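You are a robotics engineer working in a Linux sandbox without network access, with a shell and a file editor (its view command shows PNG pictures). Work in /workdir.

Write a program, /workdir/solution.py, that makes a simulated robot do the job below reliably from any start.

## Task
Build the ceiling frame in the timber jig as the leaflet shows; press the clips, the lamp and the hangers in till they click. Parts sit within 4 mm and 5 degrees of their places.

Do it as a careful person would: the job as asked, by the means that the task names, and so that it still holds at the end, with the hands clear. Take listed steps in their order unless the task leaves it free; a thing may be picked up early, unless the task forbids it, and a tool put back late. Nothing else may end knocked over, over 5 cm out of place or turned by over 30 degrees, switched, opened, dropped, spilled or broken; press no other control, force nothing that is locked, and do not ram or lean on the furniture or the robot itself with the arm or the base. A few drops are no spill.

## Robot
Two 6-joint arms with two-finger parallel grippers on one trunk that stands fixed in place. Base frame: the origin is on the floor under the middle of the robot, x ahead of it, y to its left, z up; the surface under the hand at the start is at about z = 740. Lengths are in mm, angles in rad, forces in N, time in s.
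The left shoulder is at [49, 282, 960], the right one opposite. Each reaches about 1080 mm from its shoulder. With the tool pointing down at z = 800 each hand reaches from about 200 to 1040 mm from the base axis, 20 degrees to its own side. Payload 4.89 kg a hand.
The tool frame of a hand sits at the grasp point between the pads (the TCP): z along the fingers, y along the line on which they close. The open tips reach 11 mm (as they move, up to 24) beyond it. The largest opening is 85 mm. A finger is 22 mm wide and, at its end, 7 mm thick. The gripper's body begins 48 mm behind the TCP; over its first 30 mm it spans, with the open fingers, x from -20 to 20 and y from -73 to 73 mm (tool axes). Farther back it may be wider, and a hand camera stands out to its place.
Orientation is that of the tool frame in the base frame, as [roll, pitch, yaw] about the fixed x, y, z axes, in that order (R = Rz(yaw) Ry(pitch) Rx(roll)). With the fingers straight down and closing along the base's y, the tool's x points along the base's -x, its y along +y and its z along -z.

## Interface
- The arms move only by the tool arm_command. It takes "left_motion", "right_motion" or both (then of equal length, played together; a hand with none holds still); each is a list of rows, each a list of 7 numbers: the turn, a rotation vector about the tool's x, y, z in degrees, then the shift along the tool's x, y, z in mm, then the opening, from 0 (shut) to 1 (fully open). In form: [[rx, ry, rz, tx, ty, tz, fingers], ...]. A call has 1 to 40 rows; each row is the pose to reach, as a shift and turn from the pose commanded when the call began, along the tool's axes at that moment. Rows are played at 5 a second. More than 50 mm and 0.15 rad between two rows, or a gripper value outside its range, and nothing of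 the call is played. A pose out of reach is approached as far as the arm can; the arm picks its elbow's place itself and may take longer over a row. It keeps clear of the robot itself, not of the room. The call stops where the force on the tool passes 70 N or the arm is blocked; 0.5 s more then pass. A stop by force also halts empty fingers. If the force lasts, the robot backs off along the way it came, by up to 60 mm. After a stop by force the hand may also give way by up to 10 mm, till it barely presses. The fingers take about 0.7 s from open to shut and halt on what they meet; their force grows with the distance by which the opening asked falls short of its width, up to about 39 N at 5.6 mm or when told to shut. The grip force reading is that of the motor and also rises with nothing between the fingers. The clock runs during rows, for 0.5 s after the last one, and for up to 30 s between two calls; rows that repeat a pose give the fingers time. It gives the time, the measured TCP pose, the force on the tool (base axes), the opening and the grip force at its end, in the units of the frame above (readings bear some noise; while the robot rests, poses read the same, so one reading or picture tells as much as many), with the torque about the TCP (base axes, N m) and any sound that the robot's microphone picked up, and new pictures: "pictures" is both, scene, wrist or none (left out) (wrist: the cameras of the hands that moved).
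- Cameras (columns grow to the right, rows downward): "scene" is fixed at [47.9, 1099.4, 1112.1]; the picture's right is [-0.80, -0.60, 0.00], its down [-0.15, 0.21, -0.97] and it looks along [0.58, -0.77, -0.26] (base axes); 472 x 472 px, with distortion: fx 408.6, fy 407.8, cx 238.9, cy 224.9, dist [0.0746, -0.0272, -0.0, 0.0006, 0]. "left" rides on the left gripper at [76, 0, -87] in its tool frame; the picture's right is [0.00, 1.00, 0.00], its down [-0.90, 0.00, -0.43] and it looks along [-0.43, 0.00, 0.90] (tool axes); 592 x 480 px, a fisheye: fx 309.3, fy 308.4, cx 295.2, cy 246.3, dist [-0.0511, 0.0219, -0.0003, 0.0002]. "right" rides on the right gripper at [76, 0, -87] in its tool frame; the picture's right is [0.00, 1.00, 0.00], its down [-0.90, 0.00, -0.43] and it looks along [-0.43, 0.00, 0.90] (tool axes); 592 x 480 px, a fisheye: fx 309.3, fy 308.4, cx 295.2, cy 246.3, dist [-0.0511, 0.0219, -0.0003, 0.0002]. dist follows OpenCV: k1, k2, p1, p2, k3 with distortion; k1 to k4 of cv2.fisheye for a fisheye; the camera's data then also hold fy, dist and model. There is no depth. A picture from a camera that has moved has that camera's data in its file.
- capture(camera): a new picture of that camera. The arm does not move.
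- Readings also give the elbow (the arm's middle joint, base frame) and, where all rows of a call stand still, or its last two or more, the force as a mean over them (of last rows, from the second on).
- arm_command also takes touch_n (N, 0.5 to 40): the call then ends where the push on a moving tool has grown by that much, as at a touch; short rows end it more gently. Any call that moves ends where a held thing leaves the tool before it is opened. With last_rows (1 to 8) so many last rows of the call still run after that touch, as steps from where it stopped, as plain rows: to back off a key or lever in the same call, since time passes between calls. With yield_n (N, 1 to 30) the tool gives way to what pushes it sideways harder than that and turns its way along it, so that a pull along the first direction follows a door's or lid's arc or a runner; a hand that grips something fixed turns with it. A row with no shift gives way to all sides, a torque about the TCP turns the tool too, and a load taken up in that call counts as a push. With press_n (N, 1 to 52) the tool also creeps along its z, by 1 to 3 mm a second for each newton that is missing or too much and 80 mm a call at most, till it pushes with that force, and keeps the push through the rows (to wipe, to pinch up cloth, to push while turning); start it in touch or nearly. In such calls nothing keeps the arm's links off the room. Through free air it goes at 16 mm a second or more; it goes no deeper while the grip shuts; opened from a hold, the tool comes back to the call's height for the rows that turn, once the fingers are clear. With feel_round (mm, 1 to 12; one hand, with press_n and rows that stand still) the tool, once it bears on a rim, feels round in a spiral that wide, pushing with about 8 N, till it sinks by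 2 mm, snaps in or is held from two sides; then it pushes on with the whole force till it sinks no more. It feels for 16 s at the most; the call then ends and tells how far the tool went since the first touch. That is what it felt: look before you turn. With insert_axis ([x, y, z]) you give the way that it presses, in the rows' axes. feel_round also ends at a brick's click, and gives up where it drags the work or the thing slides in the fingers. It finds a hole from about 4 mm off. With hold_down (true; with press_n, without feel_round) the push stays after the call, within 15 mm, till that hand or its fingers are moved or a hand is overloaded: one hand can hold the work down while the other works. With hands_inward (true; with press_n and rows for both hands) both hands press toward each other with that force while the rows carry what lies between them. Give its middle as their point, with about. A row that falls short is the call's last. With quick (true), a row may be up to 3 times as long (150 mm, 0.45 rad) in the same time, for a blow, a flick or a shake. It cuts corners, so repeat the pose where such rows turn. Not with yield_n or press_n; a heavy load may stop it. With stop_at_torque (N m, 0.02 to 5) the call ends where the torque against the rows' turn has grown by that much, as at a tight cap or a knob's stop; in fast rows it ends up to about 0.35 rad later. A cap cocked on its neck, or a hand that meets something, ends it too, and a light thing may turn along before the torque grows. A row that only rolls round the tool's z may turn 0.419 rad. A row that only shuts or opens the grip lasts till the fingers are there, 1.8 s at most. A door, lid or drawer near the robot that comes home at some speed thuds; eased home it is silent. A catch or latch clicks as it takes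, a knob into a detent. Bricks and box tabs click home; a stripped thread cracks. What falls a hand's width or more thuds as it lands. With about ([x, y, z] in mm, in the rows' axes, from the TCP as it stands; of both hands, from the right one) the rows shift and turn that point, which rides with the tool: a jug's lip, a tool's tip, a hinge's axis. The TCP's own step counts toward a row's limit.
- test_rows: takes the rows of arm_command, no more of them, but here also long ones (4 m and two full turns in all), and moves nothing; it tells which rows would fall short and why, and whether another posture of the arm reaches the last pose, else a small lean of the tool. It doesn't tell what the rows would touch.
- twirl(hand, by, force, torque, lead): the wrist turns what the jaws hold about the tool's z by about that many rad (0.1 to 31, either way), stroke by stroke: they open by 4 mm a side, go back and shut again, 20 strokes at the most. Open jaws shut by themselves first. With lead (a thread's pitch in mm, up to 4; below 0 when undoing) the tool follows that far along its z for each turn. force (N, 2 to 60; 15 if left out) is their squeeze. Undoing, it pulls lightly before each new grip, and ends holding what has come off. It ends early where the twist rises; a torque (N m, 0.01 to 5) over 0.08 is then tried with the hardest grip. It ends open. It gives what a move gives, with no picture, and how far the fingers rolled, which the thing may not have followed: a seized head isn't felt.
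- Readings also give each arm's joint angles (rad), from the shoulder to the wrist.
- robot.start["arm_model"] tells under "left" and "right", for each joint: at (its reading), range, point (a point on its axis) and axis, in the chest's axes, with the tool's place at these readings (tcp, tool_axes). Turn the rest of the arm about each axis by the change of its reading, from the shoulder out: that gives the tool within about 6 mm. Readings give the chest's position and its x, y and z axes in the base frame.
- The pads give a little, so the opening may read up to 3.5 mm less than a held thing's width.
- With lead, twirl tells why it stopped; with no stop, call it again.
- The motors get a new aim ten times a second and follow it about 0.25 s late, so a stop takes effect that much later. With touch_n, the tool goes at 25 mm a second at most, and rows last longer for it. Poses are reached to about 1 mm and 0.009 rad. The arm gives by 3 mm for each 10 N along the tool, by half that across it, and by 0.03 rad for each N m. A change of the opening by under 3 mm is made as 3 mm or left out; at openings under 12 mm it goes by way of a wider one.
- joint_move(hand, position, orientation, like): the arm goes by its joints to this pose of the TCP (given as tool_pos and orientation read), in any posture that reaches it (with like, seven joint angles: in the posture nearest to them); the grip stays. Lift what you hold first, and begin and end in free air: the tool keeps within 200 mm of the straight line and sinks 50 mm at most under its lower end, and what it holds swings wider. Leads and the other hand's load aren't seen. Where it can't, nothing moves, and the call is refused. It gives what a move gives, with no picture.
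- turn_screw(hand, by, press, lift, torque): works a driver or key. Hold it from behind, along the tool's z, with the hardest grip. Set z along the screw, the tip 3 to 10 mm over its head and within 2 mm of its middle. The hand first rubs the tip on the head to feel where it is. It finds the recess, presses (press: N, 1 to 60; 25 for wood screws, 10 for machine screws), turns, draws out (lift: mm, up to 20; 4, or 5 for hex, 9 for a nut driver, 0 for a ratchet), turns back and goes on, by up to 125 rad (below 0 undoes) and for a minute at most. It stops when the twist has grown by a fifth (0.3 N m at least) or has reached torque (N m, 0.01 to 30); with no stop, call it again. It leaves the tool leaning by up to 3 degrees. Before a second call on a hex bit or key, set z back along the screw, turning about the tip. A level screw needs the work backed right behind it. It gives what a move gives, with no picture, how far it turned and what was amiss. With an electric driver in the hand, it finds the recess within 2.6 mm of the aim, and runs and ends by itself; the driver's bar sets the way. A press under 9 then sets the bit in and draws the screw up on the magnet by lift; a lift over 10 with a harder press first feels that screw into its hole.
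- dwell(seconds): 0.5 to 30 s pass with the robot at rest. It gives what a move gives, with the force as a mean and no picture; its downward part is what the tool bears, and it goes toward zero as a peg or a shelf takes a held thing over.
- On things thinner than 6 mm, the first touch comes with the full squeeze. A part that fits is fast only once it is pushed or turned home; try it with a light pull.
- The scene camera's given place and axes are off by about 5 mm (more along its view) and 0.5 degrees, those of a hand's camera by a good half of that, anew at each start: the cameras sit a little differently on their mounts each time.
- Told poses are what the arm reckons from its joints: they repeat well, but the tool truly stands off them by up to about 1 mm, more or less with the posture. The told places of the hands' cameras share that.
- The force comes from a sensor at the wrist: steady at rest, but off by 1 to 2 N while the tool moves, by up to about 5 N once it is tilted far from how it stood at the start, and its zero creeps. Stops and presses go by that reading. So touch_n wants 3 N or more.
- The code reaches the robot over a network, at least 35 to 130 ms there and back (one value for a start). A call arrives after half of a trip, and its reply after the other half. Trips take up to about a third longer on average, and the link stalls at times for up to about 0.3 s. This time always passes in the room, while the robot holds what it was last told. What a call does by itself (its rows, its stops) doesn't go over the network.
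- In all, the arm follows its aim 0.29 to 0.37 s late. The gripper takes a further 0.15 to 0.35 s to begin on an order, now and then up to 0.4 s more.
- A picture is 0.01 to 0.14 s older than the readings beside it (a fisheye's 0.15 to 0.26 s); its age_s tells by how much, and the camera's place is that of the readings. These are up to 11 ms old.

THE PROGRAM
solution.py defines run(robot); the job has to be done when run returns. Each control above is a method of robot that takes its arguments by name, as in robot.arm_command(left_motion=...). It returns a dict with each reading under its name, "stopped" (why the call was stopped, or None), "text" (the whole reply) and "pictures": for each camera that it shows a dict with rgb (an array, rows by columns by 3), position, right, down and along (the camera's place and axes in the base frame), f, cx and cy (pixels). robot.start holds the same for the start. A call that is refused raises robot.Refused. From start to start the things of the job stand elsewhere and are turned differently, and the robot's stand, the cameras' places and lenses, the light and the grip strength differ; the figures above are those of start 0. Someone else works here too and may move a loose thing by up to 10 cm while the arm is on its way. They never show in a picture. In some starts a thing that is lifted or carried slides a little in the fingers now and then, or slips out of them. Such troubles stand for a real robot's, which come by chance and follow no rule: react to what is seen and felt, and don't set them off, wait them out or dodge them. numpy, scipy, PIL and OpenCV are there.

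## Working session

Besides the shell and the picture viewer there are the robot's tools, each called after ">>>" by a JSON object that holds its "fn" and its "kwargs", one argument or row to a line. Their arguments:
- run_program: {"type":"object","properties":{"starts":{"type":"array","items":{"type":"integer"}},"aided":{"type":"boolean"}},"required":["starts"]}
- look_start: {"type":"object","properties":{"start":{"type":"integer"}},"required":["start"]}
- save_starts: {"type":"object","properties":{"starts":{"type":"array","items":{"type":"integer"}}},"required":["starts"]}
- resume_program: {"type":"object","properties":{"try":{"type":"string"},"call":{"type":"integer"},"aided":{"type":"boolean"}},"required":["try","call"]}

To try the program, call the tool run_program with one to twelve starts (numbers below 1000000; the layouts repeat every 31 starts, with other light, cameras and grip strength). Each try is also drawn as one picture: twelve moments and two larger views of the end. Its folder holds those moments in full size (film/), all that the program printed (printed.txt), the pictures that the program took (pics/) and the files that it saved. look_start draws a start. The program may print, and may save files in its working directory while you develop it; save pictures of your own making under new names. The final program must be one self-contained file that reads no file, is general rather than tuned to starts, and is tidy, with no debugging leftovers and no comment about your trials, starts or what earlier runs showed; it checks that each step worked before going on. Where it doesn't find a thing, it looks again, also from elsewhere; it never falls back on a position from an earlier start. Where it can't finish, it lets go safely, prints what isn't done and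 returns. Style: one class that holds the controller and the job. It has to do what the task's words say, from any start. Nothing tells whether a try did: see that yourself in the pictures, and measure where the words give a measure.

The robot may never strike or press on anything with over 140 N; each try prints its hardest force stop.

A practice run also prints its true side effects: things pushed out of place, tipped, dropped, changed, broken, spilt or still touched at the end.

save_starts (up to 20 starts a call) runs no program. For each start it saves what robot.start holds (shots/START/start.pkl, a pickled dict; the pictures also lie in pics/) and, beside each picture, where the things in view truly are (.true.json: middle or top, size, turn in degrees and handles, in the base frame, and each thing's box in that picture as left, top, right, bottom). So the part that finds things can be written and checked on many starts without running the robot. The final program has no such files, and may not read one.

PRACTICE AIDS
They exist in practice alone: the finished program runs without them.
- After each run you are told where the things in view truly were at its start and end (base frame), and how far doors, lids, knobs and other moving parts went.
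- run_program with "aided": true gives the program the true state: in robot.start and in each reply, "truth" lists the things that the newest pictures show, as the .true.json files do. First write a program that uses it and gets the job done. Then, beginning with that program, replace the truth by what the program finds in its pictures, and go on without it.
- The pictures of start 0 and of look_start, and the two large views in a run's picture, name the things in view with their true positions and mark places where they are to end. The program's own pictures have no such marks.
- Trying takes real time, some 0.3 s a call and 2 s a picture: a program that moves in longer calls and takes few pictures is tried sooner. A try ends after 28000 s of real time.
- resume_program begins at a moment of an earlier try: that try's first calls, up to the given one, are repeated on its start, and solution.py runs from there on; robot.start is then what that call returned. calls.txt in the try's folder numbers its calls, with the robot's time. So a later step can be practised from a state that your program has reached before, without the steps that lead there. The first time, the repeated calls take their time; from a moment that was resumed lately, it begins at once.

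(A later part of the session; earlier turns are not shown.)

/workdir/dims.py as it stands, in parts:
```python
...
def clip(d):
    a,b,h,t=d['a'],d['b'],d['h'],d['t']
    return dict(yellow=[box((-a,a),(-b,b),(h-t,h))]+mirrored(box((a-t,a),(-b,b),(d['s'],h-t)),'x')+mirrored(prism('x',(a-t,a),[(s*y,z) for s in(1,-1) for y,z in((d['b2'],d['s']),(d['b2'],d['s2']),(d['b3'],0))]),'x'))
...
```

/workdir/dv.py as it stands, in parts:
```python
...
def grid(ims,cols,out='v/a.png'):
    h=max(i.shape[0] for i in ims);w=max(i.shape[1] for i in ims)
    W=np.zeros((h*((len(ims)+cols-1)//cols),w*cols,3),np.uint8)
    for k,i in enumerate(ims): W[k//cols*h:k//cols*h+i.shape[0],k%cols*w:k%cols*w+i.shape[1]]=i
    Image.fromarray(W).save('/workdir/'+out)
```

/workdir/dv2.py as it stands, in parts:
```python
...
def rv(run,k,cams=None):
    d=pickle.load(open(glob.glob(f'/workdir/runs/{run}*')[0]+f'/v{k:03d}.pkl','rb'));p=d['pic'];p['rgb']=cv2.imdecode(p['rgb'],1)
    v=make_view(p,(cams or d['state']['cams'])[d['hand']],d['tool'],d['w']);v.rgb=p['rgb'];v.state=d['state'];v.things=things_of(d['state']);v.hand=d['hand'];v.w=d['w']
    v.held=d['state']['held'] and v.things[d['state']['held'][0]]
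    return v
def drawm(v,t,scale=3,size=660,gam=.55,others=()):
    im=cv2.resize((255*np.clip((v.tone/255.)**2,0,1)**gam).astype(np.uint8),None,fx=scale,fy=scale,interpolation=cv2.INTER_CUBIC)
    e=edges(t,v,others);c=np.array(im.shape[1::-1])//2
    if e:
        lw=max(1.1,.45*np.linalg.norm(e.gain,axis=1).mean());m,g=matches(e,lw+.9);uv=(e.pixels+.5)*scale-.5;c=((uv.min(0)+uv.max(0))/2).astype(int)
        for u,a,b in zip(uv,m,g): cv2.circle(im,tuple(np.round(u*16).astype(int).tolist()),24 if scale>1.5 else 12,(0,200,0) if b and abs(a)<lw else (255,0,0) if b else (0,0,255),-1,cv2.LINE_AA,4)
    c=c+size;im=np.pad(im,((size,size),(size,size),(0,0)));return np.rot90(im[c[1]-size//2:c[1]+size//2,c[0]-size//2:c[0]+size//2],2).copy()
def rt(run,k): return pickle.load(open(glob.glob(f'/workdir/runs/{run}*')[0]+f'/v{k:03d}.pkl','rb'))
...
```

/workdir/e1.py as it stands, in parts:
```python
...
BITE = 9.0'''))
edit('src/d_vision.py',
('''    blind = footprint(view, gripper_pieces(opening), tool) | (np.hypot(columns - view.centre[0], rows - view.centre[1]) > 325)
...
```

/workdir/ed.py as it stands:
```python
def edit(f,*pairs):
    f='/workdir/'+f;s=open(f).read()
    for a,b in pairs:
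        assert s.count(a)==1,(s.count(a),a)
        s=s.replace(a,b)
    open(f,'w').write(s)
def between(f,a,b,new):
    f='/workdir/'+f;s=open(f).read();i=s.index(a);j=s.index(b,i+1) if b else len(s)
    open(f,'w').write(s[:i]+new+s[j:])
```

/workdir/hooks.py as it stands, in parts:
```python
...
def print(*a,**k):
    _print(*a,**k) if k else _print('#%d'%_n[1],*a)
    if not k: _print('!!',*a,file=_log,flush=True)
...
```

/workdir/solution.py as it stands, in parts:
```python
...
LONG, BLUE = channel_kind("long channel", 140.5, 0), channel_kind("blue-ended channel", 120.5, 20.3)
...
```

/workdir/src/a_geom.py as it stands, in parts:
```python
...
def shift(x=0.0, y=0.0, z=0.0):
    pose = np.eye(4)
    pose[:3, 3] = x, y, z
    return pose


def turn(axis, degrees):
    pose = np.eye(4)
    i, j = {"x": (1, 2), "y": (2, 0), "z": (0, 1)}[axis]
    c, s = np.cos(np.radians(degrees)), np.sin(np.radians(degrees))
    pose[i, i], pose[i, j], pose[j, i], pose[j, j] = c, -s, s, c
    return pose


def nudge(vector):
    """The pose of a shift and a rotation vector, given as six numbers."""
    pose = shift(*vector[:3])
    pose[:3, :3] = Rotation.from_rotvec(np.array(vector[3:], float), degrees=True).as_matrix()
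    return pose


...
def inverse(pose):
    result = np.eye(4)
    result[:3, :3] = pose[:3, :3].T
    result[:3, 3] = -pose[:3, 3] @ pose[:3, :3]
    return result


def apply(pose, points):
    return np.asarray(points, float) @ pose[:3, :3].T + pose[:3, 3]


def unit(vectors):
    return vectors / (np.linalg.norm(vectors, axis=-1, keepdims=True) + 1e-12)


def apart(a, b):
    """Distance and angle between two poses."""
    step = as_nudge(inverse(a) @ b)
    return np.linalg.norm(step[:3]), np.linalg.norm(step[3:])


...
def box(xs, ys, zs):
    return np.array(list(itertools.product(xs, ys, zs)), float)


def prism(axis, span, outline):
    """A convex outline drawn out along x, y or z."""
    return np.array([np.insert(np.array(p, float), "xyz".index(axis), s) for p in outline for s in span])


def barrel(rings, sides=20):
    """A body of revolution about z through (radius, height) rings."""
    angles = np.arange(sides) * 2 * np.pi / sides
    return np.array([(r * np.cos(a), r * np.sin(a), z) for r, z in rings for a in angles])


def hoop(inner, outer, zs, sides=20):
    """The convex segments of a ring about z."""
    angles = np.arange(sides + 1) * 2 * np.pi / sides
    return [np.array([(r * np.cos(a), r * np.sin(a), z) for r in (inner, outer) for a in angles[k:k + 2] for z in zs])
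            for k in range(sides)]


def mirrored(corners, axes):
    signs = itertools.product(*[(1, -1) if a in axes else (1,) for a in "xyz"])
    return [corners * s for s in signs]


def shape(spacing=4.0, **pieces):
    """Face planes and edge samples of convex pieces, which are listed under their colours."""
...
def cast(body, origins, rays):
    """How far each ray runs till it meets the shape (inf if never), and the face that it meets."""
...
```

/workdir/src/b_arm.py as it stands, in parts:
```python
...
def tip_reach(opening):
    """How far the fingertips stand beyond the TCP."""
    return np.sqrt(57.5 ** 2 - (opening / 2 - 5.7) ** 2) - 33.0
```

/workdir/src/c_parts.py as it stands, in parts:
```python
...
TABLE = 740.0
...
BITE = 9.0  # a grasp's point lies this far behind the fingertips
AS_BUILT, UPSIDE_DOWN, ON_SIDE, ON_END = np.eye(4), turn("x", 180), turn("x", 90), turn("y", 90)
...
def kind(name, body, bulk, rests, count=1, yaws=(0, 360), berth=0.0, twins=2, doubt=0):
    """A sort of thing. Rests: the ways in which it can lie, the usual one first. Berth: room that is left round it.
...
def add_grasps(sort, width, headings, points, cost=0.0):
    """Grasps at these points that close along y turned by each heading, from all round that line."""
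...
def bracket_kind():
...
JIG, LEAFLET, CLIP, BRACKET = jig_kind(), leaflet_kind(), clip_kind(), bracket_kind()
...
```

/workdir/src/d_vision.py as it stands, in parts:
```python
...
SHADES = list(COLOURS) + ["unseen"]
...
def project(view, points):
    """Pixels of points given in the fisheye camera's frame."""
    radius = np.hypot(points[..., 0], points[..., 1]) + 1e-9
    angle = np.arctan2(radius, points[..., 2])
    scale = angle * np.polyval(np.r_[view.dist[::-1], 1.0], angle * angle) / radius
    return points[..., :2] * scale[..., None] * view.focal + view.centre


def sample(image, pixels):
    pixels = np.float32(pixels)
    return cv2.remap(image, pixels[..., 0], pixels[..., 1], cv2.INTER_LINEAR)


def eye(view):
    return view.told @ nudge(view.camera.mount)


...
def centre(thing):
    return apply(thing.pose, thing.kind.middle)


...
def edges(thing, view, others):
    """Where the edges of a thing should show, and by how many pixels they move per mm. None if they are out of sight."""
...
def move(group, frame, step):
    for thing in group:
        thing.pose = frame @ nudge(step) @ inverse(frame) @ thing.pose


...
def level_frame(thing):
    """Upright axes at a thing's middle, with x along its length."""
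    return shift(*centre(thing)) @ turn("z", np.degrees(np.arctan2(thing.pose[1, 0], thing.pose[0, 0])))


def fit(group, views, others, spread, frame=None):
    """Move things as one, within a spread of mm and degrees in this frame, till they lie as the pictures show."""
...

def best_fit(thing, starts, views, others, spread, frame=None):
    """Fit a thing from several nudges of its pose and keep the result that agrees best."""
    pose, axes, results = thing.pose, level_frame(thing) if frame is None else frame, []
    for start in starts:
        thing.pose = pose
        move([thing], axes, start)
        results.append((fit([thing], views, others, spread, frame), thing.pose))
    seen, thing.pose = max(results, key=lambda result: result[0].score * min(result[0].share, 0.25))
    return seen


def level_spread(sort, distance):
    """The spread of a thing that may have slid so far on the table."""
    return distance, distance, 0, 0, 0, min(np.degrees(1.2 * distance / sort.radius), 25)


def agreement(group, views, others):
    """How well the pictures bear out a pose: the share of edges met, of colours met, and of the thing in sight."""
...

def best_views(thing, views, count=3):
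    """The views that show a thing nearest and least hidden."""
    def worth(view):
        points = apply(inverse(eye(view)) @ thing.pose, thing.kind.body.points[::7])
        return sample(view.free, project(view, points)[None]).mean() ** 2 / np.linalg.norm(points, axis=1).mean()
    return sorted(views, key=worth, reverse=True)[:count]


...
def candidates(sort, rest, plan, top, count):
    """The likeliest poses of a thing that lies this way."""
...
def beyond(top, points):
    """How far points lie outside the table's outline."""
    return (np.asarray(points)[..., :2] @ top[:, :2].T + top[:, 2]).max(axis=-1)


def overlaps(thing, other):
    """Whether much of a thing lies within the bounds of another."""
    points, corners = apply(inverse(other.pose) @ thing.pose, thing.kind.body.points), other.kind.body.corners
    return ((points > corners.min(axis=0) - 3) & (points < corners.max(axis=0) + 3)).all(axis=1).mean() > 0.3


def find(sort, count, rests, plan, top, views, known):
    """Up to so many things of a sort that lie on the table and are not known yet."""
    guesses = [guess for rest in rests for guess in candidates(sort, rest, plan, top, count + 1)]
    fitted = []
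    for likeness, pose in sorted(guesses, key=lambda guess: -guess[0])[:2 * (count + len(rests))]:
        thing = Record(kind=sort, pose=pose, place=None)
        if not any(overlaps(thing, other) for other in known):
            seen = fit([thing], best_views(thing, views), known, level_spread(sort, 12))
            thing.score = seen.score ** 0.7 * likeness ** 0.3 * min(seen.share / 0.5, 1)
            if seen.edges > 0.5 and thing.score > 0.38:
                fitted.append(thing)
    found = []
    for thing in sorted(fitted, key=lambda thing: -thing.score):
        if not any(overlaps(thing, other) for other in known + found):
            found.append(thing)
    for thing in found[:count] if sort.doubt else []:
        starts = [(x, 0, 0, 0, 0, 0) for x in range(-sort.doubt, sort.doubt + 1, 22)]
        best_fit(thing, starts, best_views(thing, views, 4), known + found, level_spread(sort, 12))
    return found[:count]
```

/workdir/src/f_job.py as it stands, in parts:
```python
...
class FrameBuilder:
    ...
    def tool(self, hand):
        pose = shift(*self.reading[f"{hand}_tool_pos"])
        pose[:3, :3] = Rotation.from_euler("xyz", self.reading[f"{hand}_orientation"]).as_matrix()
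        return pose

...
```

```bash
cd /workdir && export OMP_NUM_THREADS=1 OPENBLAS_NUM_THREADS=1 && python - <<'E'
from ed import *
between('src/c_parts.py','def bracket_kind():','JIG, LEAFLET, CLIP, BRACKET =','''def bracket_kind():
    body = shape(3, white=[box((-40, 40), (-50, 50), (10, 11.2))] + hoop(23.6, 27.9, (11.2, 25.8), 12)
                 + mirrored(box((-36, 36), (47.5, 49.5), (0, 10)), "y"))
    sort = kind("lamp bracket", body, [box((-40, 40), (-50, 50), (0, 12)), barrel([(28, 12), (28, 26)], 12)],
                [AS_BUILT, UPSIDE_DOWN])
    add_grasps(sort, 54, range(15, 360, 30), [(0, 0, 23.5, 0), (0, 0, 27.5, 1)])
    return sort


def lamp_kind():
    can = [(19.4, 0), (22.8, 3.3), (22.8, 35.6)]
    flange, fins = [(26.9, 35.6), (26.9, 39.8)], [(21.5, 39.8), (21.5, 69.6)]
    body = shape(3, steel=[barrel(can, 24)], black=[barrel(flange, 24), barrel(fins, 24)],
                 unseen=[barrel([(12, 69.5), (12, 70)], 24)])
    sort = kind("spot lamp", body, [barrel(rings, 12) for rings in (can[::2], flange, fins)],
                [turn("y", 83), turn("y", 99), AS_BUILT, UPSIDE_DOWN], twins=24)
    add_grasps(sort, 44, range(0, 360, 30), [(0, 0, 56, 0)])
    return sort


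def hanger_kind():
    foot = prism("x", (-16, 16), [(side * y, z) for side in (1, -1) for y, z in ((19.2, 0), (23, 7.2), (23, 14))])
    plate = box((-16, 16), (-28, 28), (14, 16))
    cage = mirrored(box((-16, 16), (14.6, 16), (16, 50)), "y") + [box((-16, 16), (-16, 16), (50, 52))]
    ring = apply(shift(z=110.6) @ turn("x", 90), barrel([(9.4, -1.3), (9.4, 1.3)], 14))
    body = shape(3, black=[foot], green=[box((-15, 15), (-14.6, 14.6), (16, 50))],
                 unseen=[plate, barrel([(5, 52), (5, 57)], 14), barrel([(2.8, 57), (2.8, 101.5)], 14), ring] + cage)
    bulk = [np.vstack([foot, plate]), box((-16, 16), (-16, 16), (16, 52)), box((-4, 4), (-4, 4), (52, 102)),
            box((-10, 10), (-4, 4), (101, 121))]
    sort = kind("ceiling hanger", body, bulk, [ON_END, AS_BUILT, turn("x", 104), turn("x", 72)], 2)
    add_grasps(sort, 32, (0, 180), [(0, 0, 35, 0), (4, 0, 35, 0.2), (-4, 0, 35, 0.2), (4, 0, 42, 1), (-4, 0, 42, 1)])
    add_grasps(sort, 30, (90, 270), [(0, 0, 35, 0.5), (0, 0, 42, 1)])
    return sort


''')
E
cat ed.py; cat > t44.py <<'E'
from dv2 import *
ims=[]
for a in sys.argv[3:]:
    run,k=a.split(':');v=rv(run,int(k));sc=float(sys.argv[1]);t=v.held;pads=v.tool@shift(z=tip_reach(v.w)-BITE)
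    e=best_fit(t,[(*(-pads[2,:3]*d),0,0,0) for d in (0,4,8)],[v],[],(4,3,4,1.5,4,2),pads);e=fit([t],[v],[],(2,1.5,2,1.5,2,1.5),pads)
    im=drawm(v,t,sc,int(sys.argv[2]),.7);cv2.putText(im,a[4:]+' %.2f w%.1f'%(e.edges,v.w),(5,25),0,.8,(255,255,0),2);ims.append(im)
grid(ims,3)
E
python t44.py 2.2 550 013_start4:48 013_start4:58 013_start4:62 013_start8:52 013_start9:79 013_start8:56 2>&1 | tail -1
```

```text
def edit(f,*pairs):
    f='/workdir/'+f;s=open(f).read()
    for a,b in pairs:
        assert s.count(a)==1,(s.count(a),a)
        s=s.replace(a,b)
    open(f,'w').write(s)
def between(f,a,b,new):
    f='/workdir/'+f;s=open(f).read();i=s.index(a);j=s.index(b,i+1) if b else len(s)
    open(f,'w').write(s[:i]+new+s[j:])
```

View /workdir/v/a.png

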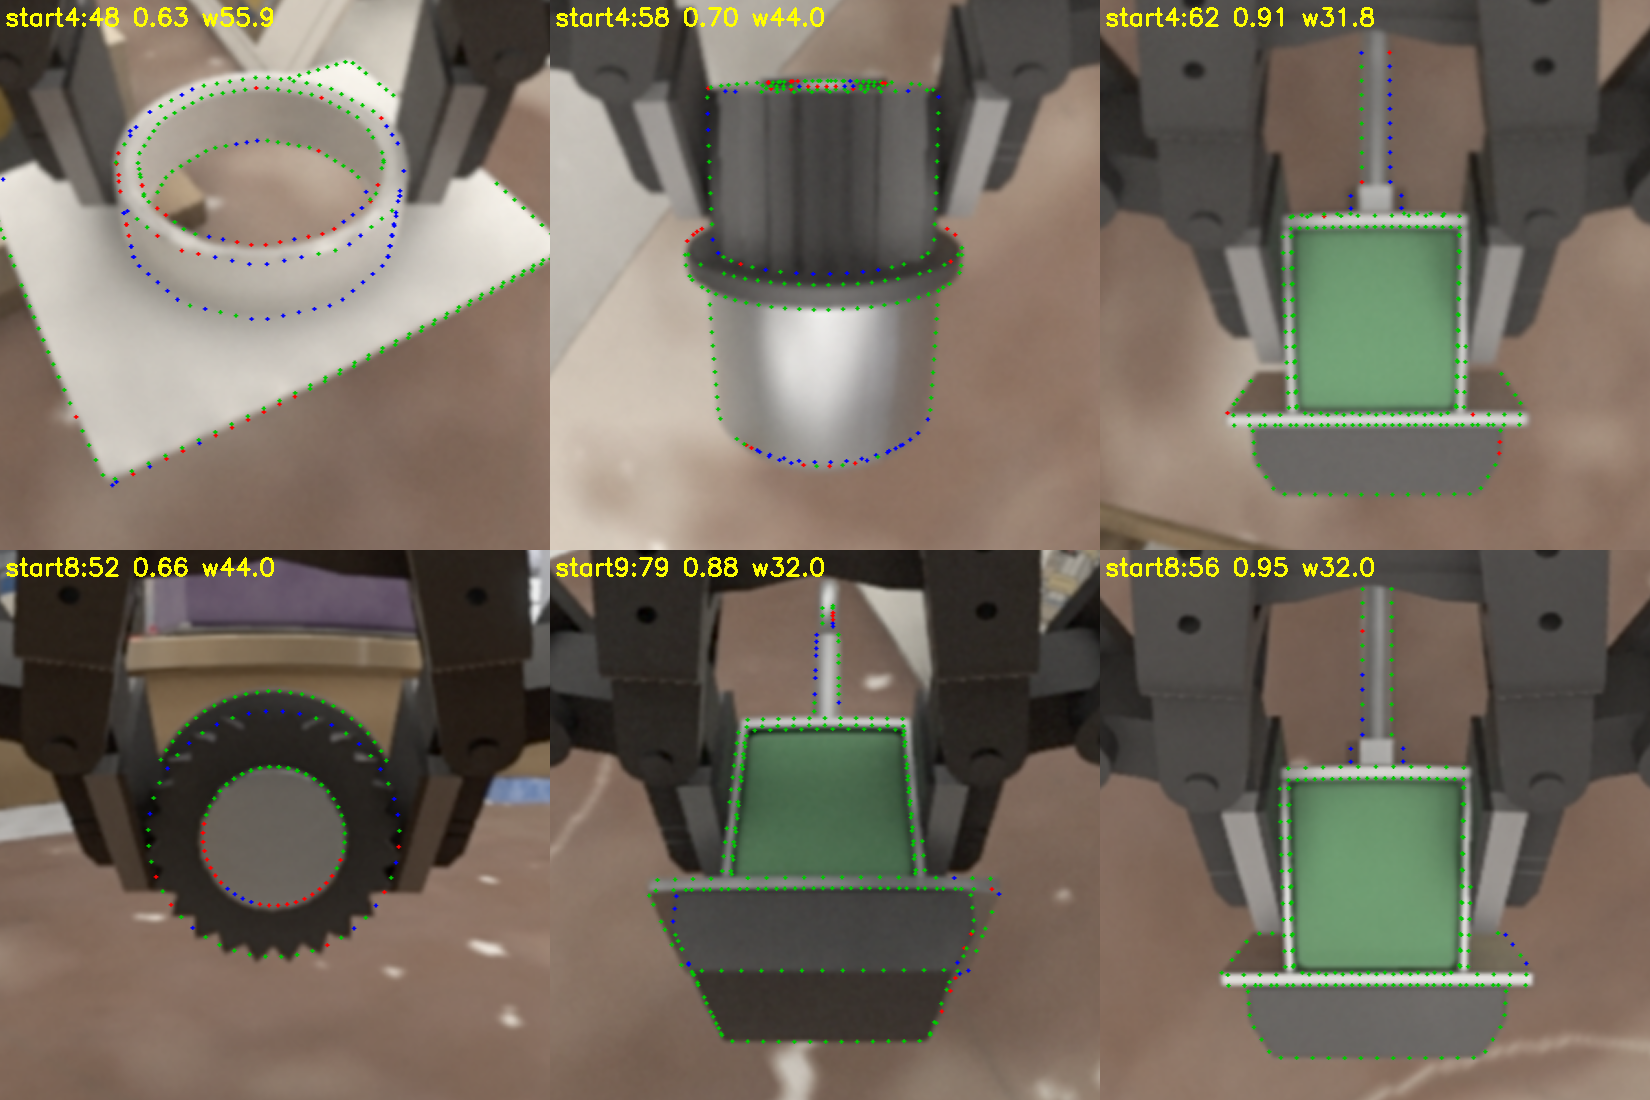

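```bash
cd /workdir && export OMP_NUM_THREADS=1 OPENBLAS_NUM_THREADS=1 && python - <<'E'
from ed import *
edit('src/c_parts.py',('hoop(23.6, 27.9, (11.2, 25.8), 12)','hoop(23.4, 27.8, (11.2, 25.6), 24)'),
 ('barrel([(5, 52), (5, 57)], 14), barrel([(2.8, 57), (2.8, 101.5)], 14), ring]','barrel([(2.7, 52), (2.7, 101.5)], 14), ring]'),
 ('(12, 69.5), (12, 70)','(12.4, 69.5), (12.4, 70)'))
between('src/d_vision.py','def best_fit(','def level_spread','''def fits_from(thing, starts, views, others, spread, frame=None):
    """Fit a thing from several nudges of its pose. Gives the agreement of each, with its pose."""
    results = []
    for start in starts:
        trial = Record(kind=thing.kind, pose=thing.pose)
        move([trial], level_frame(thing) if frame is None else frame, start)
        rest = [other for other in others if other is not thing]
        fit([trial], views, rest, spread, frame)
        results.append(fit([trial], views, rest, np.minimum(spread, 2), frame))
        results[-1].pose = trial.pose
    return results


def fit_held(part, view, pads):
    """The pose of a part between the pads, where it may have slid down or turned."""
    starts = [(*-depth * pads[2, :3], 0, angle, 0) for depth, angle in ((0, 0), (3, 0), (6, 0), (9, 0), (4, 5), (4, -5))]
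    results = fits_from(part, starts, [view], [], (4, 3, 4, 1.5, 4, 2), pads)
    if max(seen.edges for seen in results) < 0.55:
        starts = [(x, 0, z, 0, angle, 0) for x, z in ((0, 0), (0, -8), (0, 8), (8, 0), (-8, 0)) for angle in range(-16, 17, 8)]
        results += fits_from(part, starts, [view], [], (5, 3, 5, 1.5, 5, 2), pads)
    return max(results, key=lambda seen: seen.edges - 0.003 * sum(apart(part.pose @ shift(*part.kind.middle),
                                                                        seen.pose @ shift(*part.kind.middle)))).pose


''')
between('src/d_vision.py','def find(sort, count',None,'''def find(sort, count, rests, plan, top, views, known, least=0.5):
    """Up to so many things of a sort that lie on the table, are not known yet and meet the least share of edges."""
    guesses = [guess for rest in rests for guess in candidates(sort, rest, plan, top, count + 1)]
    fitted = []
    for likeness, pose in sorted(guesses, key=lambda guess: -guess[0])[:2 * (count + len(rests))]:
        thing = Record(kind=sort, pose=pose, place=None)
        if not any(overlaps(thing, other) for other in known + [other for other in fitted if sort is LEAFLET]):
            starts = [(x, 0, 0, 0, 0, 0) for x in range(-sort.doubt, sort.doubt + 1, 22)]
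            seen = max(fits_from(thing, starts, best_views(thing, views, 4), known, level_spread(sort, 12)),
                       key=lambda seen: seen.score * min(seen.share, 0.25))
            thing.pose, thing.score = seen.pose, seen.score ** 0.7 * likeness ** 0.3 * min(seen.share / 0.3, 1)
            if seen.edges > least and thing.score > 0.76 * least:
                fitted.append(thing)
    found = []
    for thing in sorted(fitted, key=lambda thing: -thing.score):
        if not any(overlaps(thing, other) for other in known + found):
            found.append(thing)
    return found[:count]


# ---------------------------------------------------------------- finding a part that lies askew or on top of others

GRAIN = 4  # pixels between sight lines


def sight_lines(view):
    """The directions of a grid of pixels, in the base frame."""
    pixels = np.dstack(np.indices(view.free.shape)[::-1])[::GRAIN, ::GRAIN]
    offsets, angles = (pixels - view.centre) / view.focal, np.linspace(0, 1.5, 60)
    angle = np.interp(np.linalg.norm(offsets, axis=2), angles * np.polyval(np.r_[view.dist[::-1], 1], angles ** 2), angles)
    return np.dstack([unit(offsets) * np.sin(angle)[..., None], np.cos(angle)]) @ eye(view)[:3, :3].T


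def surprises(view, known, top):
    """Sight lines, how far they run among the known things, and what speaks for something new of each colour on them."""
    origin, rays = eye(view)[:3, 3], sight_lines(view)
    depth = (origin[2] - TABLE) / np.maximum(-rays[..., 2], 0.01)
    due = np.where(beyond(top, origin + rays * depth[..., None]) < -8, "table", "unseen").astype(object)
    for thing in known:
        near = np.linalg.norm(np.cross(rays, centre(thing) - origin), axis=2) < thing.kind.radius
        reach, face = cast(thing.kind.body, apply(inverse(thing.pose), origin), rays[near] @ thing.pose[:3, :3])
        due[near] = np.where(reach < depth[near], "unseen" if thing.kind is LEAFLET else thing.kind.body.colours[face], due[near])
        depth[near] = np.minimum(reach, depth[near])
    shades = view.shades[::GRAIN, ::GRAIN].copy()
    shades[..., -1] = shades[..., [SHADES.index("steel"), SHADES.index("black")]].max(axis=2)
    nearby = ndimage.maximum_filter(due[..., None] == np.array(SHADES), (3, 3, 1))
    nearby[..., [SHADES.index("table"), SHADES.index("wood")]] = True
    explained = np.maximum((shades * nearby).max(axis=2), 0.8 * nearby[..., -1])[..., None]
    gain = (shades * (1 - explained) - (1 - shades) * (0.3 + 0.7 * explained)) * view.free[::GRAIN, ::GRAIN, None]
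    return Record(view=view, origin=origin, rays=rays, depth=depth, gain=np.float32(gain))


def hot_spots(sort, clues, spot, count):
    """Points near a spot on which all views agree that something new of the sort's colours is there."""
    grid = np.stack(np.mgrid[-200:201:8, -200:201:8, 4:125:8], axis=3) + (*spot[:2], TABLE)
    own = [SHADES.index(colour) for colour in set(sort.body.colours)]
    heat = 1.0
    for clue in clues:
        pixels = project(clue.view, apply(inverse(eye(clue.view)), grid)).reshape(len(grid), -1, 2)
        hidden = 1 - sample(clue.view.free, pixels)
        heat = heat * (sample(clue.gain[..., own].max(axis=2).clip(0), pixels / GRAIN) + 0.3 * hidden + 0.02)
    heat, spots = ndimage.gaussian_filter(heat.reshape(grid.shape[:3]), min(sort.radius, 60) / 24), []
    for _ in range(count):
        spots.append(grid.reshape(-1, 3)[heat.argmax()])
        heat[np.linalg.norm(grid - spots[-1], axis=3) < 60] = 0
    return spots


def colour_scores(sort, poses, lines):
    """How much of what is new on these sight lines a part would explain at each pose."""
    shades, scores = (sort.body.colours[:, None] == np.array(SHADES)).argmax(axis=1), []
    for pose in poses:
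        origins, rays = apply(inverse(pose), lines.origins), lines.rays @ pose[:3, :3]
        near = np.flatnonzero(np.isfinite(cast(sort.bulk, origins, rays)[0]))
        reach, face = cast(sort.body, origins[near], rays[near])
        sunk = TABLE - apply(pose, sort.bulk.corners)[:, 2].min()
        scores.append(lines.gain[near, shades[face]] @ (reach < lines.depth[near] + 2) * lines.area - 100 * max(sunk - 4, 0))
    return np.array(scores)


def colour_poses(part, clues, spot):
    """The poses about a spot that explain the colours best, from random guesses that climb uphill."""
    sort, chance = part.kind, np.random.default_rng(0)
    rows = np.vstack([np.dstack([np.broadcast_to(clue.origin, clue.rays.shape), clue.rays, clue.depth, clue.gain])
                      [np.linalg.norm(np.cross(clue.rays, spot - clue.origin), axis=2) < 1.5 * sort.radius] for clue in clues])
    chosen = rows[chance.permutation(len(rows))[:int(30 * sort.radius)]]
    lines = Record(origins=chosen[:, :3], rays=chosen[:, 3:6], depth=chosen[:, 6], gain=chosen[:, 7:],
                   area=len(rows) / max(len(chosen), 1) * 8)
    wide = np.r_[np.ptp(sort.body.corners, axis=0) / 9, np.full(3, min(900 / sort.radius, 14))]

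    def about(pose, scale, count):
        return [pose @ shift(*sort.middle) @ nudge(step) @ shift(*-sort.middle) for step in chance.normal(size=(count, 6)) * wide * scale]
    turns = [nudge((0, 0, 0, *vector)) for vector in Rotation.random(900, 0).as_rotvec(degrees=True)]
    turns += [turn("z", yaw) @ rest for rest in sort.rests[:1] * 6 + [part.pose] * 2 for yaw in range(0, 360, 5)]
    guesses = [about(shift(*spot - apply(pose, sort.middle)) @ pose, 0.7, 1)[0] for pose in turns]
    results = []
    for k in np.argsort(-colour_scores(sort, guesses, lines))[:24]:
        pose = guesses[k]
        for scale in (1, 1, 0.7, 0.7, 0.5, 0.5, 0.3, 0.3, 0.2, 0.15):
            trials = [pose] + about(pose, scale, 14)
            scores = colour_scores(sort, trials, lines)
            pose = trials[scores.argmax()]
        results.append((scores.max(), pose))
    return results


def find_askew(part, views, known, top):
    """A part that may lie in any way near its last pose: its agreement with its pose, or None."""
    sort, clues = part.kind, [surprises(view, known, top) for view in views]
    guesses = sorted((guess for spot in hot_spots(sort, clues, centre(part), 2) for guess in colour_poses(part, clues, spot)),
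                     key=lambda guess: -guess[0])
    results = []
    for score, pose in guesses[:12]:
        if score > max(0.6 * guesses[0][0], 100):
            results += fits_from(Record(kind=sort, pose=pose), [np.zeros(6)], views, known, (7, 6, 6, 9, 6, 6))
            results[-1].score *= (score / guesses[0][0]) ** 0.5 * min(results[-1].share / 0.4, 1)
    return max(results, key=lambda seen: seen.score, default=None)
''')
E
cat > t45.py <<'E'
from dv2 import *
# run k0 k1 : hide each of some things and find it again in pictures k0..k1
run=sys.argv[1];ks=[int(k) for k in sys.argv[2].split(',')];V=[rv(run,k) for k in ks];st=rv(run,max(max(ks),8));T=st.things
for v in V: v.camera=st.state['cams'][v.hand]
for i,t in enumerate(T):
    if not t.kind.grasps: continue
    a=agreement([t],V,T)
    sh=[(edges(t,v,T) or Record(share=0)).share for v in V]
    if np.sort(sh)[1 if len(V)>2 else 0]<.5 or len(sys.argv)>3 and t.kind.name[:2] not in sys.argv[3]: continue
    t0=time.time();p=Record(kind=t.kind,pose=shift(30,-30,60)@t.pose);r=find_askew(p,V,[o for o in T if o is not t],st.state['top'])
    if r is None: print(t.kind.name,'NONE');continue
    d=min((apart(t.pose@w@shift(*t.kind.middle),r.pose@shift(*t.kind.middle)) for w in t.kind.twins),key=sum)
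    print(t.kind.name[:9],t.place is not None,centre(t).round(),'was e%.2f; d %.1f %.1f e%.2f s%.2f %.0fs'%(a.edges,*d,r.edges,r.score,time.time()-t0),flush=True)
E
python t45.py 013_start4 4,5,6 & python t45.py 013_start9 1,2,3; wait; grep -n "reloc\|slipped" runs/01[123]*/log.txt | cut -c1-110 | head -40
```

```text
blue-ende False [ 758. -140.  753.] was e0.88; d 0.8 1.0 e0.89 s0.83 12s
blue-ende False [776. 640. 754.] was e0.92; d 0.4 2.1 e0.94 s0.88 12s
long chan False [798. 322. 754.] was e0.54; d 11.5 18.3 e0.55 s0.63 7s
long chan False [703. 517. 754.] was e0.93; d 2.2 8.6 e0.78 s0.82 10s
cross cli False [ 760. -419.  760.] was e0.92; d 0.4 1.8 e0.94 s0.79 5s
cross cli False [ 850. -278.  760.] was e0.90; d 2.3 4.7 e0.87 s0.73 5s
cross cli False [1012. -309.  760.] was e0.89; d 5.1 10.6 e0.76 s0.68 4s
long chan False [712. 424. 753.] was e0.82; d 0.2 0.2 e0.81 s0.75 11s
cross cli False [ 703. -252.  760.] was e0.93; d 0.7 0.9 e0.94 s0.79 6s
ceiling h False [941. 472. 756.] was e0.74; d 0.5 1.9 e0.74 s0.72 9s
lamp brac False [ 970. -169.  753.] was e0.77; d 0.7 1.8 e0.76 s0.66 14s
ceiling hanger NONE
spot lamp False [ 661. -372.  766.] was e0.59; d 1.9 5.4 e0.79 s0.65 8s
runs/012_start3/log.txt:243:   relocated [675.9 314.2 753.5] [0. 0. 1.]
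runs/012_start4/log.txt:84:   relocated [802.  426.6 753.5] [-0.  0.  1.]
runs/012_start4/log.txt:101:   relocated [797.4 316.9 753.5] [0. 0. 1.]
runs/012_start4/log.txt:144:   relocated [801.  455.4 753.5] [-0. -0.  1.]
runs/012_start4/log.txt:189:!! long channel: the part slipped out of the fingers; looking again
runs/012_start4/log.txt:216:   relocated [765.8 124.4 830.4] [ 0. -0.  1.]
runs/013_start4/log.txt:337:!! lamp bracket: the part slipped out of the fingers; looking again
runs/013_start4/log.txt:344:   relocated [ 955.4 -112.2  752.7] [ 0. -0.  1.]
runs/013_start4/log.txt:384:   relocated [ 659.4 -371.5  766.5] [-1.   0.   0.1]
runs/013_start4/log.txt:396:   relocated [ 659.6 -371.4  766.5] [-1.   0.   0.1]
runs/013_start8/log.txt:381:   relocated [1031.8 -229.6  766.5] [-1.  -0.   0.1]
runs/013_start8/log.txt:555:   relocated [1005.3  546.2  756. ] [-1. -0.  0.]
runs/013_start8/log.txt:679:   relocated [1010.8  537.9  756. ] [-1. -0.  0.]
runs/013_start8/log.txt:803:   relocated [1013.3  536.7  756. ] [-1.  0.  0.]
runs/013_start9/log.txt:150:   relocated [709.1 516.2 753.5] [ 0. -0.  1.]
runs/013_start9/log.txt:301:!! cross clip: the part slipped out of the fingers; looking again
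runs/013_start9/log.txt:308:   relocated [649.7 -95.5 759.9] [ 0. -0.  1.]
runs/013_start9/log.txt:474:   relocated [ 696.5 -218.7  759.9] [-0. -0.  1.]
runs/013_start9/log.txt:608:!! ceiling hanger: the part slipped out of the fingers; looking again
runs/013_start9/log.txt:615:   relocated [1011.8 -188.5  756. ] [-1.  0.  0.]
```

```bash
cd /workdir && export OMP_NUM_THREADS=1 OPENBLAS_NUM_THREADS=1 && python - <<'E'
from ed import *
between('src/d_vision.py','    results = []\n    for score, pose in guesses[:12]:',None,'''    results = []
    for score, pose in guesses[:12]:
        if score > max(0.6 * guesses[0][0], 100):
            results += fits_from(Record(kind=sort, pose=pose), [np.zeros(6)], views, known, (7, 6, 6, 9, 6, 6))
    chance = np.random.default_rng(0)
    for seen in sorted(results, key=merit)[-3:]:
        starts = chance.normal(size=(6, 6)) * (4, 3, 3, 7, *[min(300 / sort.radius, 6)] * 2)
        results += fits_from(Record(kind=sort, pose=seen.pose), starts, views, known, (5, 4, 4, 6, 4, 4))
    return max(results, key=merit, default=None)
''')
edit('src/d_vision.py',('def best_views(','''def merit(seen):
    return seen.score * min(seen.share / 0.3, 1)


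def best_views('''),('''            seen = max(fits_from(thing, starts, best_views(thing, views, 4), known, level_spread(sort, 12)),
                       key=lambda seen: seen.score * min(seen.share, 0.25))
            thing.pose, thing.score = seen.pose, seen.score ** 0.7 * likeness ** 0.3 * min(seen.share / 0.3, 1)
''','''            seen = max(fits_from(thing, starts, best_views(thing, views, 4), known, level_spread(sort, 12)), key=merit)
            thing.pose, thing.score = seen.pose, merit(seen) ** 0.7 * likeness ** 0.3
'''))
E
cat > t46.py <<'E'
from dv2 import *
# run:k,k,k:name[:n]  find askew from the state of the last picture
ims=[]
for a in sys.argv[1:]:
    run,ks,name,*n=a.split(':');V=[rv(run,int(k)) for k in ks.split(',')];T=V[-1].things;tr=rt(run,int(ks.split(',')[-1]))['truth']
    c=[t for t in T if t.kind.name.startswith(name)];p=c[int(n[0])] if n else min([t for t in c if t.place is None],key=lambda t:np.linalg.norm(centre(t)-V[-1].tool[:3,3]))
    known=[t for t in T if t is not p];t0=time.time();r=find_askew(p,V,known,V[-1].state['top'])
    if r is None: print(a,'NONE');continue
    t=Record(kind=p.kind,pose=r.pose);q=tr and min([x for x in tr if x['name']==t.kind.name],key=lambda x:np.linalg.norm(x['centre']-centre(t)))
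    print(a,centre(t).round(),'tilt %.0f'%np.degrees(np.arccos(t.pose[2,2].clip(-1,1))),q and (q['centre'],q['tilt']),'e%.2f s%.2f sh%.2f %.0fs'%(r.edges,r.score,r.share,time.time()-t0))
    ims+=[drawm(v,t,1.5,400,.8,known) for v in V]
grid(ims,4)
E
for r in 013_start4:337 013_start9:301 013_start9:608 012_start4:189; do sed -n "${r#*:},+30p" runs/${r%:*}/log.txt | grep pic | tr -d '\n'; echo; done; python t45.py 013_start9 1,2,3 lo
```

```text
  #188 pic 45  #190 pic 46  #192 pic 47  #197 pic 48  #199 pic 49
  #175 pic 41  #177 pic 42  #179 pic 43  #184 pic 44  #186 pic 45
  #374 pic 76  #376 pic 77  #379 pic 78  #384 pic 79  #386 pic 80
  #111 pic 29  #113 pic 30  #116 pic 31  #118 pic 32  #120 pic 33  #122 pic 34  #125 pic 35  #127 pic 36  #129 pic 37  #131 pic 38  #134 pic 39
long chan False [703. 517. 754.] was e0.93; d 0.4 0.7 e0.93 s0.84 15s
long chan False [712. 424. 753.] was e0.82; d 0.1 0.1 e0.82 s0.77 16s
```

```bash
cd /workdir && export OMP_NUM_THREADS=1 OPENBLAS_NUM_THREADS=1 && python t46.py 013_start4:45,46:lamp 013_start9:41,42:cross 013_start9:76,77:ceil 012_start4:29,30:long 013_start9:76,77:ceil:0 013_start4:54,55:spot
```

```text
013_start4:45,46:lamp [ 955. -112.  753.] tilt 0 ([955.0, -112.0, 753.0], 0) e0.83 s0.74 sh1.00 21s
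013_start9:41,42:cross [650. -95. 764.] tilt 1 ([650.0, -93.0, 760.0], 0) e0.99 s0.92 sh1.00 7s
013_start9:76,77:ceil [1012. -189.  756.] tilt 89 ([1011.0, -189.0, 756.0], 90) e0.84 s0.75 sh1.00 12sTraceback (most recent call last):
  File "/workdir/t46.py", line 5, in <module>
    run,ks,name,*n=a.split(':');V=[rv(run,int(k)) for k in ks.split(',')];T=V[-1].things;tr=rt(run,int(ks.split(',')[-1]))['truth']
                                                                                            ~~~~~~~~~~~~~~~~~~~~~~~~~~~~~~^^^^^^^^^
KeyError: 'truth'
```

```bash
cd /workdir && export OMP_NUM_THREADS=1 OPENBLAS_NUM_THREADS=1 && sed -i "s/\['truth'\]/.get('truth')/" t46.py && python t46.py 012_start4:29,30:long 013_start4:54,55:spot; python t45.py 013_start4 60,61,64 cr,la,sp
```

```text
012_start4:29,30:long [800. 185. 771.] tilt 97 None e0.67 s0.75 sh0.78 11s
013_start4:54,55:spot [ 659. -371.  769.] tilt 84 ([661.0, -371.0, 767.0], 83) e0.77 s0.66 sh1.00 12s
spot lamp True [835. 101. 795.] was e0.32; d 2.8 3.0 e0.63 s0.72 13s
```

View /workdir/v/a.png

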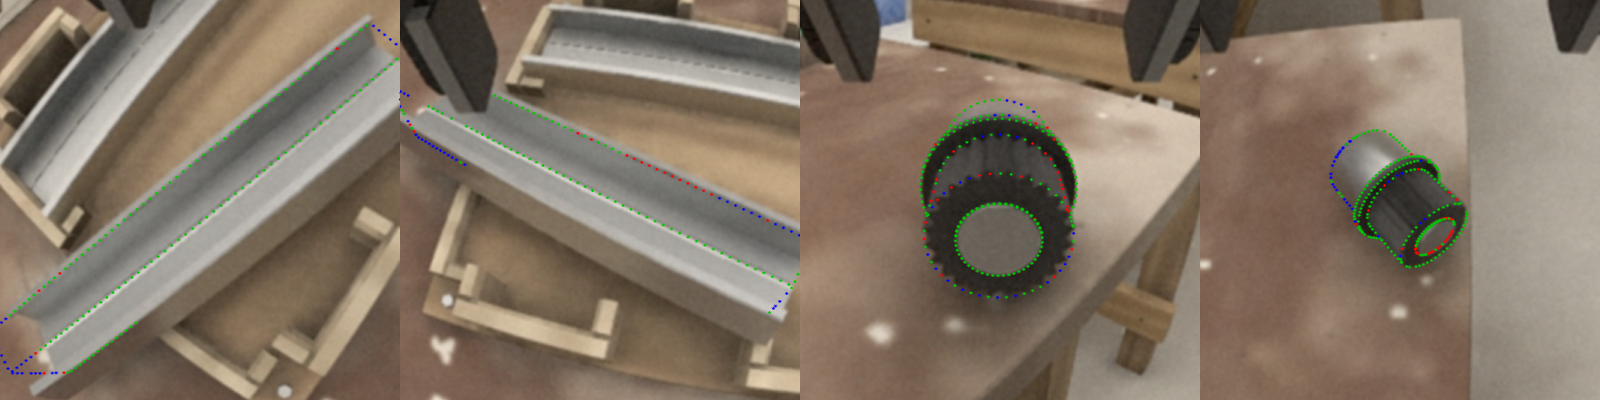

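```bash
cd /workdir && export OMP_NUM_THREADS=1 OPENBLAS_NUM_THREADS=1 && python - <<'E'
from ed import *
between('src/d_vision.py','def colour_scores(',None,'''def relief(known, spot):
    """A function that tells by how much points sink into the known things near a spot, or float above them."""
    low = spot[:2] - 360
    origins = np.stack(np.mgrid[0:720:2, 0:720:2, 400:401], axis=3).reshape(-1, 3) + (*low, TABLE)
    heights = np.full(len(origins), TABLE)
    for thing in known:
        local, corners = apply(inverse(thing.pose), origins), apply(thing.pose, thing.kind.body.corners)
        near = ((origins > corners.min(axis=0)) & (origins < corners.max(axis=0)))[:, :2].all(axis=1)
        heights[near] = np.maximum(heights[near], TABLE + 400 - cast(thing.kind.body, local[near], -thing.pose[2:3, :3])[0])
    lowest, highest = [bound(heights.reshape(360, 360), 3) for bound in (ndimage.minimum_filter, ndimage.maximum_filter)]

    def gap(points):
        i, j = np.clip((points[:, :2] - low) / 2 + 0.5, 0, 359).astype(int).T
        return min((points[:, 2] - lowest[i, j]).min(), 0) + max((points[:, 2] - highest[i, j]).min(), 0)
    return gap


def colour_score(sort, pose, lines, gap):
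    """How much of what is new on these sight lines a part explains at a pose, less a fine if nothing bears it there."""
    origins, rays = apply(inverse(pose), lines.origins), lines.rays @ pose[:3, :3]
    near = np.flatnonzero(np.isfinite(cast(sort.bulk, origins, rays)[0]))
    reach, face = cast(sort.body, origins[near], rays[near])
    shades = (sort.body.colours[face, None] == np.array(SHADES)).argmax(axis=1)
    fine = max(abs(gap(apply(pose, sort.body.points))) - 3, 0) / 40
    return lines.gain[near, shades] @ (reach < lines.depth[near] + 2) - fine * len(near)


def colour_poses(part, clues, spot, gap):
    """The poses about a spot that explain the colours best, from random guesses that climb uphill."""
    sort, chance = part.kind, np.random.default_rng(0)
    rows = np.vstack([np.dstack([np.broadcast_to(clue.origin, clue.rays.shape), clue.rays, clue.depth, clue.gain])
                      [np.linalg.norm(np.cross(clue.rays, spot - clue.origin), axis=2) < 1.5 * sort.radius] for clue in clues])
    chosen = rows[chance.permutation(len(rows))[:int(30 * sort.radius)]]
    lines = Record(origins=chosen[:, :3], rays=chosen[:, 3:6], depth=chosen[:, 6],
                   gain=chosen[:, 7:] * len(rows) / max(len(chosen), 1))
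    wide = np.r_[np.ptp(sort.body.corners, axis=0) / 9, 12, [min(900 / sort.radius, 14)] * 2]

    def near(pose, scale):
        return pose @ shift(*sort.middle) @ nudge(chance.normal(size=6) * wide * scale) @ shift(*-sort.middle)

    def score(pose):
        return colour_score(sort, pose, lines, gap)
    tumbled = [nudge((0, 0, 0, *vector)) for vector in Rotation.random(1000, 0).as_rotvec(degrees=True)]
    level = [turn("z", yaw) @ rest for rest in sort.rests[:1] * 6 + [part.pose] * 4 for yaw in range(0, 360, 4)]
    results = []
    for turns in (tumbled, level):
        guesses = [near(shift(*spot - apply(pose, sort.middle)) @ pose, 0.7) for pose in turns]
        guesses = [shift(z=-gap(apply(pose, sort.body.points))) @ pose for pose in guesses]
        for pose in sorted(guesses, key=score)[-12:]:
            for scale in (1, 1, 0.7, 0.7, 0.5, 0.5, 0.3, 0.3, 0.2, 0.15):
                pose = max([pose] + [near(pose, scale) for _ in range(14)], key=score)
            results.append(Record(pose=pose, worth=score(pose), score=score))
    return results


def find_askew(part, views, known, top):
    """The agreement and pose of a part that may lie in any way near its last place, or None."""
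    sort, chance = part.kind, np.random.default_rng(0)
    clues, gap = [surprises(view, known, top) for view in views], relief(known, centre(part))
    guesses = [guess for spot in hot_spots(sort, clues, centre(part), 2) for guess in colour_poses(part, clues, spot, gap)]
    best = max(guesses, key=lambda guess: guess.worth)
    if best.worth < 15:
        return None

    def rank(seen):
        return merit(seen) * (max(best.score(seen.pose), 0) / best.worth) ** 0.4
    results = []
    for guess in guesses:
        if guess.score is best.score and guess.worth > 0.6 * best.worth:
            results += fits_from(Record(kind=sort, pose=guess.pose), [np.zeros(6)], views, known, (7, 6, 6, 9, 6, 6))
    for seen in sorted(results, key=rank)[-3:]:
        starts = chance.normal(size=(6, 6)) * (4, 3, 3, 7, *[min(300 / sort.radius, 6)] * 2)
        results += fits_from(Record(kind=sort, pose=seen.pose), starts, views, known, (5, 4, 4, 6, 4, 4))
    return max(results, key=rank)
''')
edit('src/d_vision.py',("wide = np.r_[np.ptp(sort.body.corners, axis=0) / 9, 12, [min(900 / sort.radius, 14)] * 2]","wide = np.r_[np.ptp(sort.body.corners, axis=0) / 9, 12, [min(700 / sort.radius, 12)] * 2]"))
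E
python t46.py 012_start4:29,30:long 013_start4:54,55:spot 013_start4:45,46:lamp 013_start9:76,77:ceil
```

```text
012_start4:29,30:long [803. 186. 787.] tilt 133 None e0.66 s0.74 sh1.00 17s
013_start4:54,55:spot [ 659. -371.  769.] tilt 84 ([661.0, -371.0, 767.0], 83) e0.79 s0.67 sh1.00 15s
013_start4:45,46:lamp [ 955. -112.  753.] tilt 0 ([955.0, -112.0, 753.0], 0) e0.83 s0.75 sh1.00 23s
013_start9:76,77:ceil [1012. -189.  756.] tilt 88 ([1011.0, -189.0, 756.0], 90) e0.80 s0.74 sh1.00 14s
```

```bash
cd /workdir && export OMP_NUM_THREADS=1 OPENBLAS_NUM_THREADS=1 && cat > t47.py <<'E'
from dv2 import *
V=[rv('012_start4',k) for k in (29,30)];T=V[-1].things;p=min([t for t in T if t.kind is LONG and t.place is None],key=lambda t:np.linalg.norm(centre(t)-V[-1].tool[:3,3]))
known=[t for t in T if t is not p];top=V[-1].state['top'];clues=[surprises(v,known,top) for v in V];gap=relief(known,centre(p));sp=hot_spots(LONG,clues,centre(p),2);print(sp,centre(p))
G=colour_poses(p,clues,sp[0],gap)
R=[]
for g in G:
    r=fits_from(Record(kind=LONG,pose=g.pose),[np.zeros(6)],V,known,(7,6,6,9,6,6))[0];R.append(r)
    print('%.0f'%g.worth,apply(g.pose,LONG.middle).round(),g.pose[2,:3],'->',apply(r.pose,LONG.middle).round(),r.pose[2,:3],'e%.2f c%.2f w%.0f gap%.0f'%(r.edges,r.colours,g.score(r.pose),gap(apply(r.pose,LONG.body.points))))
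r=max(R[12:],key=merit);t=Record(kind=LONG,pose=r.pose)
ims=[drawm(v,t,1,500,.8,known) for v in V]+[np.rot90(cv2.resize(np.uint8(np.clip(128+127*c.gain[...,[3]*3],0,255)),(500,500),interpolation=0),2) for c in clues]
grid(ims,4)
E
python t47.py
```

```text
[array([805.81, 164.38, 744.  ]), array([781.81,  84.38, 744.  ])] [765.81 124.38 830.36]
1755 [794. 171. 803.] [-0.17 -0.74  0.65] -> [793. 171. 803.] [-0.14 -0.77  0.62] e0.38 c0.72 w1768 gap0
1878 [797. 173. 791.] [0.05 0.73 0.68] -> [797. 172. 791.] [0.03 0.75 0.66] e0.47 c0.79 w1850 gap4
1892 [803. 186. 787.] [ 0.09  0.68 -0.73] -> [803. 186. 787.] [ 0.1   0.73 -0.68] e0.66 c0.83 w1906 gap-3
1886 [802. 177. 781.] [ 0.01  0.65 -0.76] -> [802. 177. 781.] [ 0.01  0.72 -0.7 ] e0.48 c0.83 w1896 gap-2
1499 [798. 186. 790.] [-0.15  0.2  -0.97] -> [804. 184. 792.] [-0.17  0.18 -0.97] e0.56 c0.49 w1391 gap-2
1695 [801. 202. 815.] [ 0.35 -0.79  0.51] -> [803. 202. 815.] [ 0.34 -0.83  0.44] e0.64 c0.68 w1544 gap-3
1640 [798. 174. 784.] [ 0.06 -0.36  0.93] -> [803. 173. 786.] [ 0.09 -0.31  0.95] e0.34 c0.51 w1569 gap-0
1849 [805. 180. 774.] [ 0.01  0.68 -0.73] -> [806. 181. 774.] [ 0.02  0.71 -0.71] e0.43 c0.88 w1834 gap-10
1602 [800. 173. 784.] [-0.1  -0.2  -0.97] -> [803. 172. 785.] [-0.1  -0.19 -0.98] e0.34 c0.57 w1469 gap1
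1605 [801. 183. 783.] [ 0.03 -0.98  0.22] -> [798. 184. 781.] [ 0.03 -1.    0.09] e0.57 c0.78 w1535 gap-11
1851 [805. 184. 777.] [-0.04 -0.64 -0.77] -> [805. 184. 777.] [-0.03 -0.71 -0.7 ] e0.47 c0.89 w1860 gap-8
1535 [800. 173. 797.] [ 0.14 -0.44  0.89] -> [801. 172. 798.] [ 0.13 -0.41  0.9 ] e0.38 c0.50 w1394 gap5
1707 [801. 167. 777.] [-0.06  0.09  0.99] -> [802. 167. 777.] [-0.07  0.16  0.99] e0.36 c0.40 w1696 gap-2
1591 [804. 185. 785.] [ 0.12 -0.22  0.97] -> [794. 185. 784.] [ 0.11 -0.33  0.94] e0.69 c0.80 w1503 gap0
1852 [797. 160. 785.] [0.03 0.68 0.73] -> [796. 160. 785.] [0.01 0.75 0.67] e0.43 c0.85 w1830 gap0
1799 [804. 178. 775.] [-0.02  0.44  0.9 ] -> [801. 178. 774.] [-0.04  0.58  0.81] e0.45 c0.84 w1650 gap-9
1709 [800. 176. 779.] [-0.02  0.21  0.98] -> [804. 176. 780.] [-0.03  0.18  0.98] e0.38 c0.40 w1642 gap-1
1826 [803. 175. 779.] [-0.02  0.52  0.85] -> [803. 176. 779.] [-0.01  0.69  0.72] e0.42 c0.78 w1921 gap-4
1773 [804. 172. 773.] [0.   0.36 0.93] -> [797. 176. 771.] [0.01 0.28 0.96] e0.47 c0.80 w1572 gap-4
1911 [802. 179. 784.] [ 0.08 -0.65  0.76] -> [801. 179. 784.] [ 0.09 -0.74  0.67] e0.51 c0.90 w1918 gap-6
1945 [800. 180. 788.] [-0.08  0.74  0.67] -> [800. 180. 788.] [-0.09  0.76  0.64] e0.51 c0.93 w1899 gap-3
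1758 [803. 177. 773.] [ 0.01 -0.3   0.95] -> [797. 179. 772.] [ 0.02 -0.27  0.96] e0.49 c0.81 w1603 gap-2
1912 [801. 176. 779.] [-0.    0.67  0.74] -> [802. 176. 779.] [-0.    0.72  0.69] e0.44 c0.88 w1927 gap-3
1746 [803. 174. 775.] [-0.    0.39  0.92] -> [796. 177. 773.] [0.   0.29 0.96] e0.47 c0.82 w1590 gap-0
```

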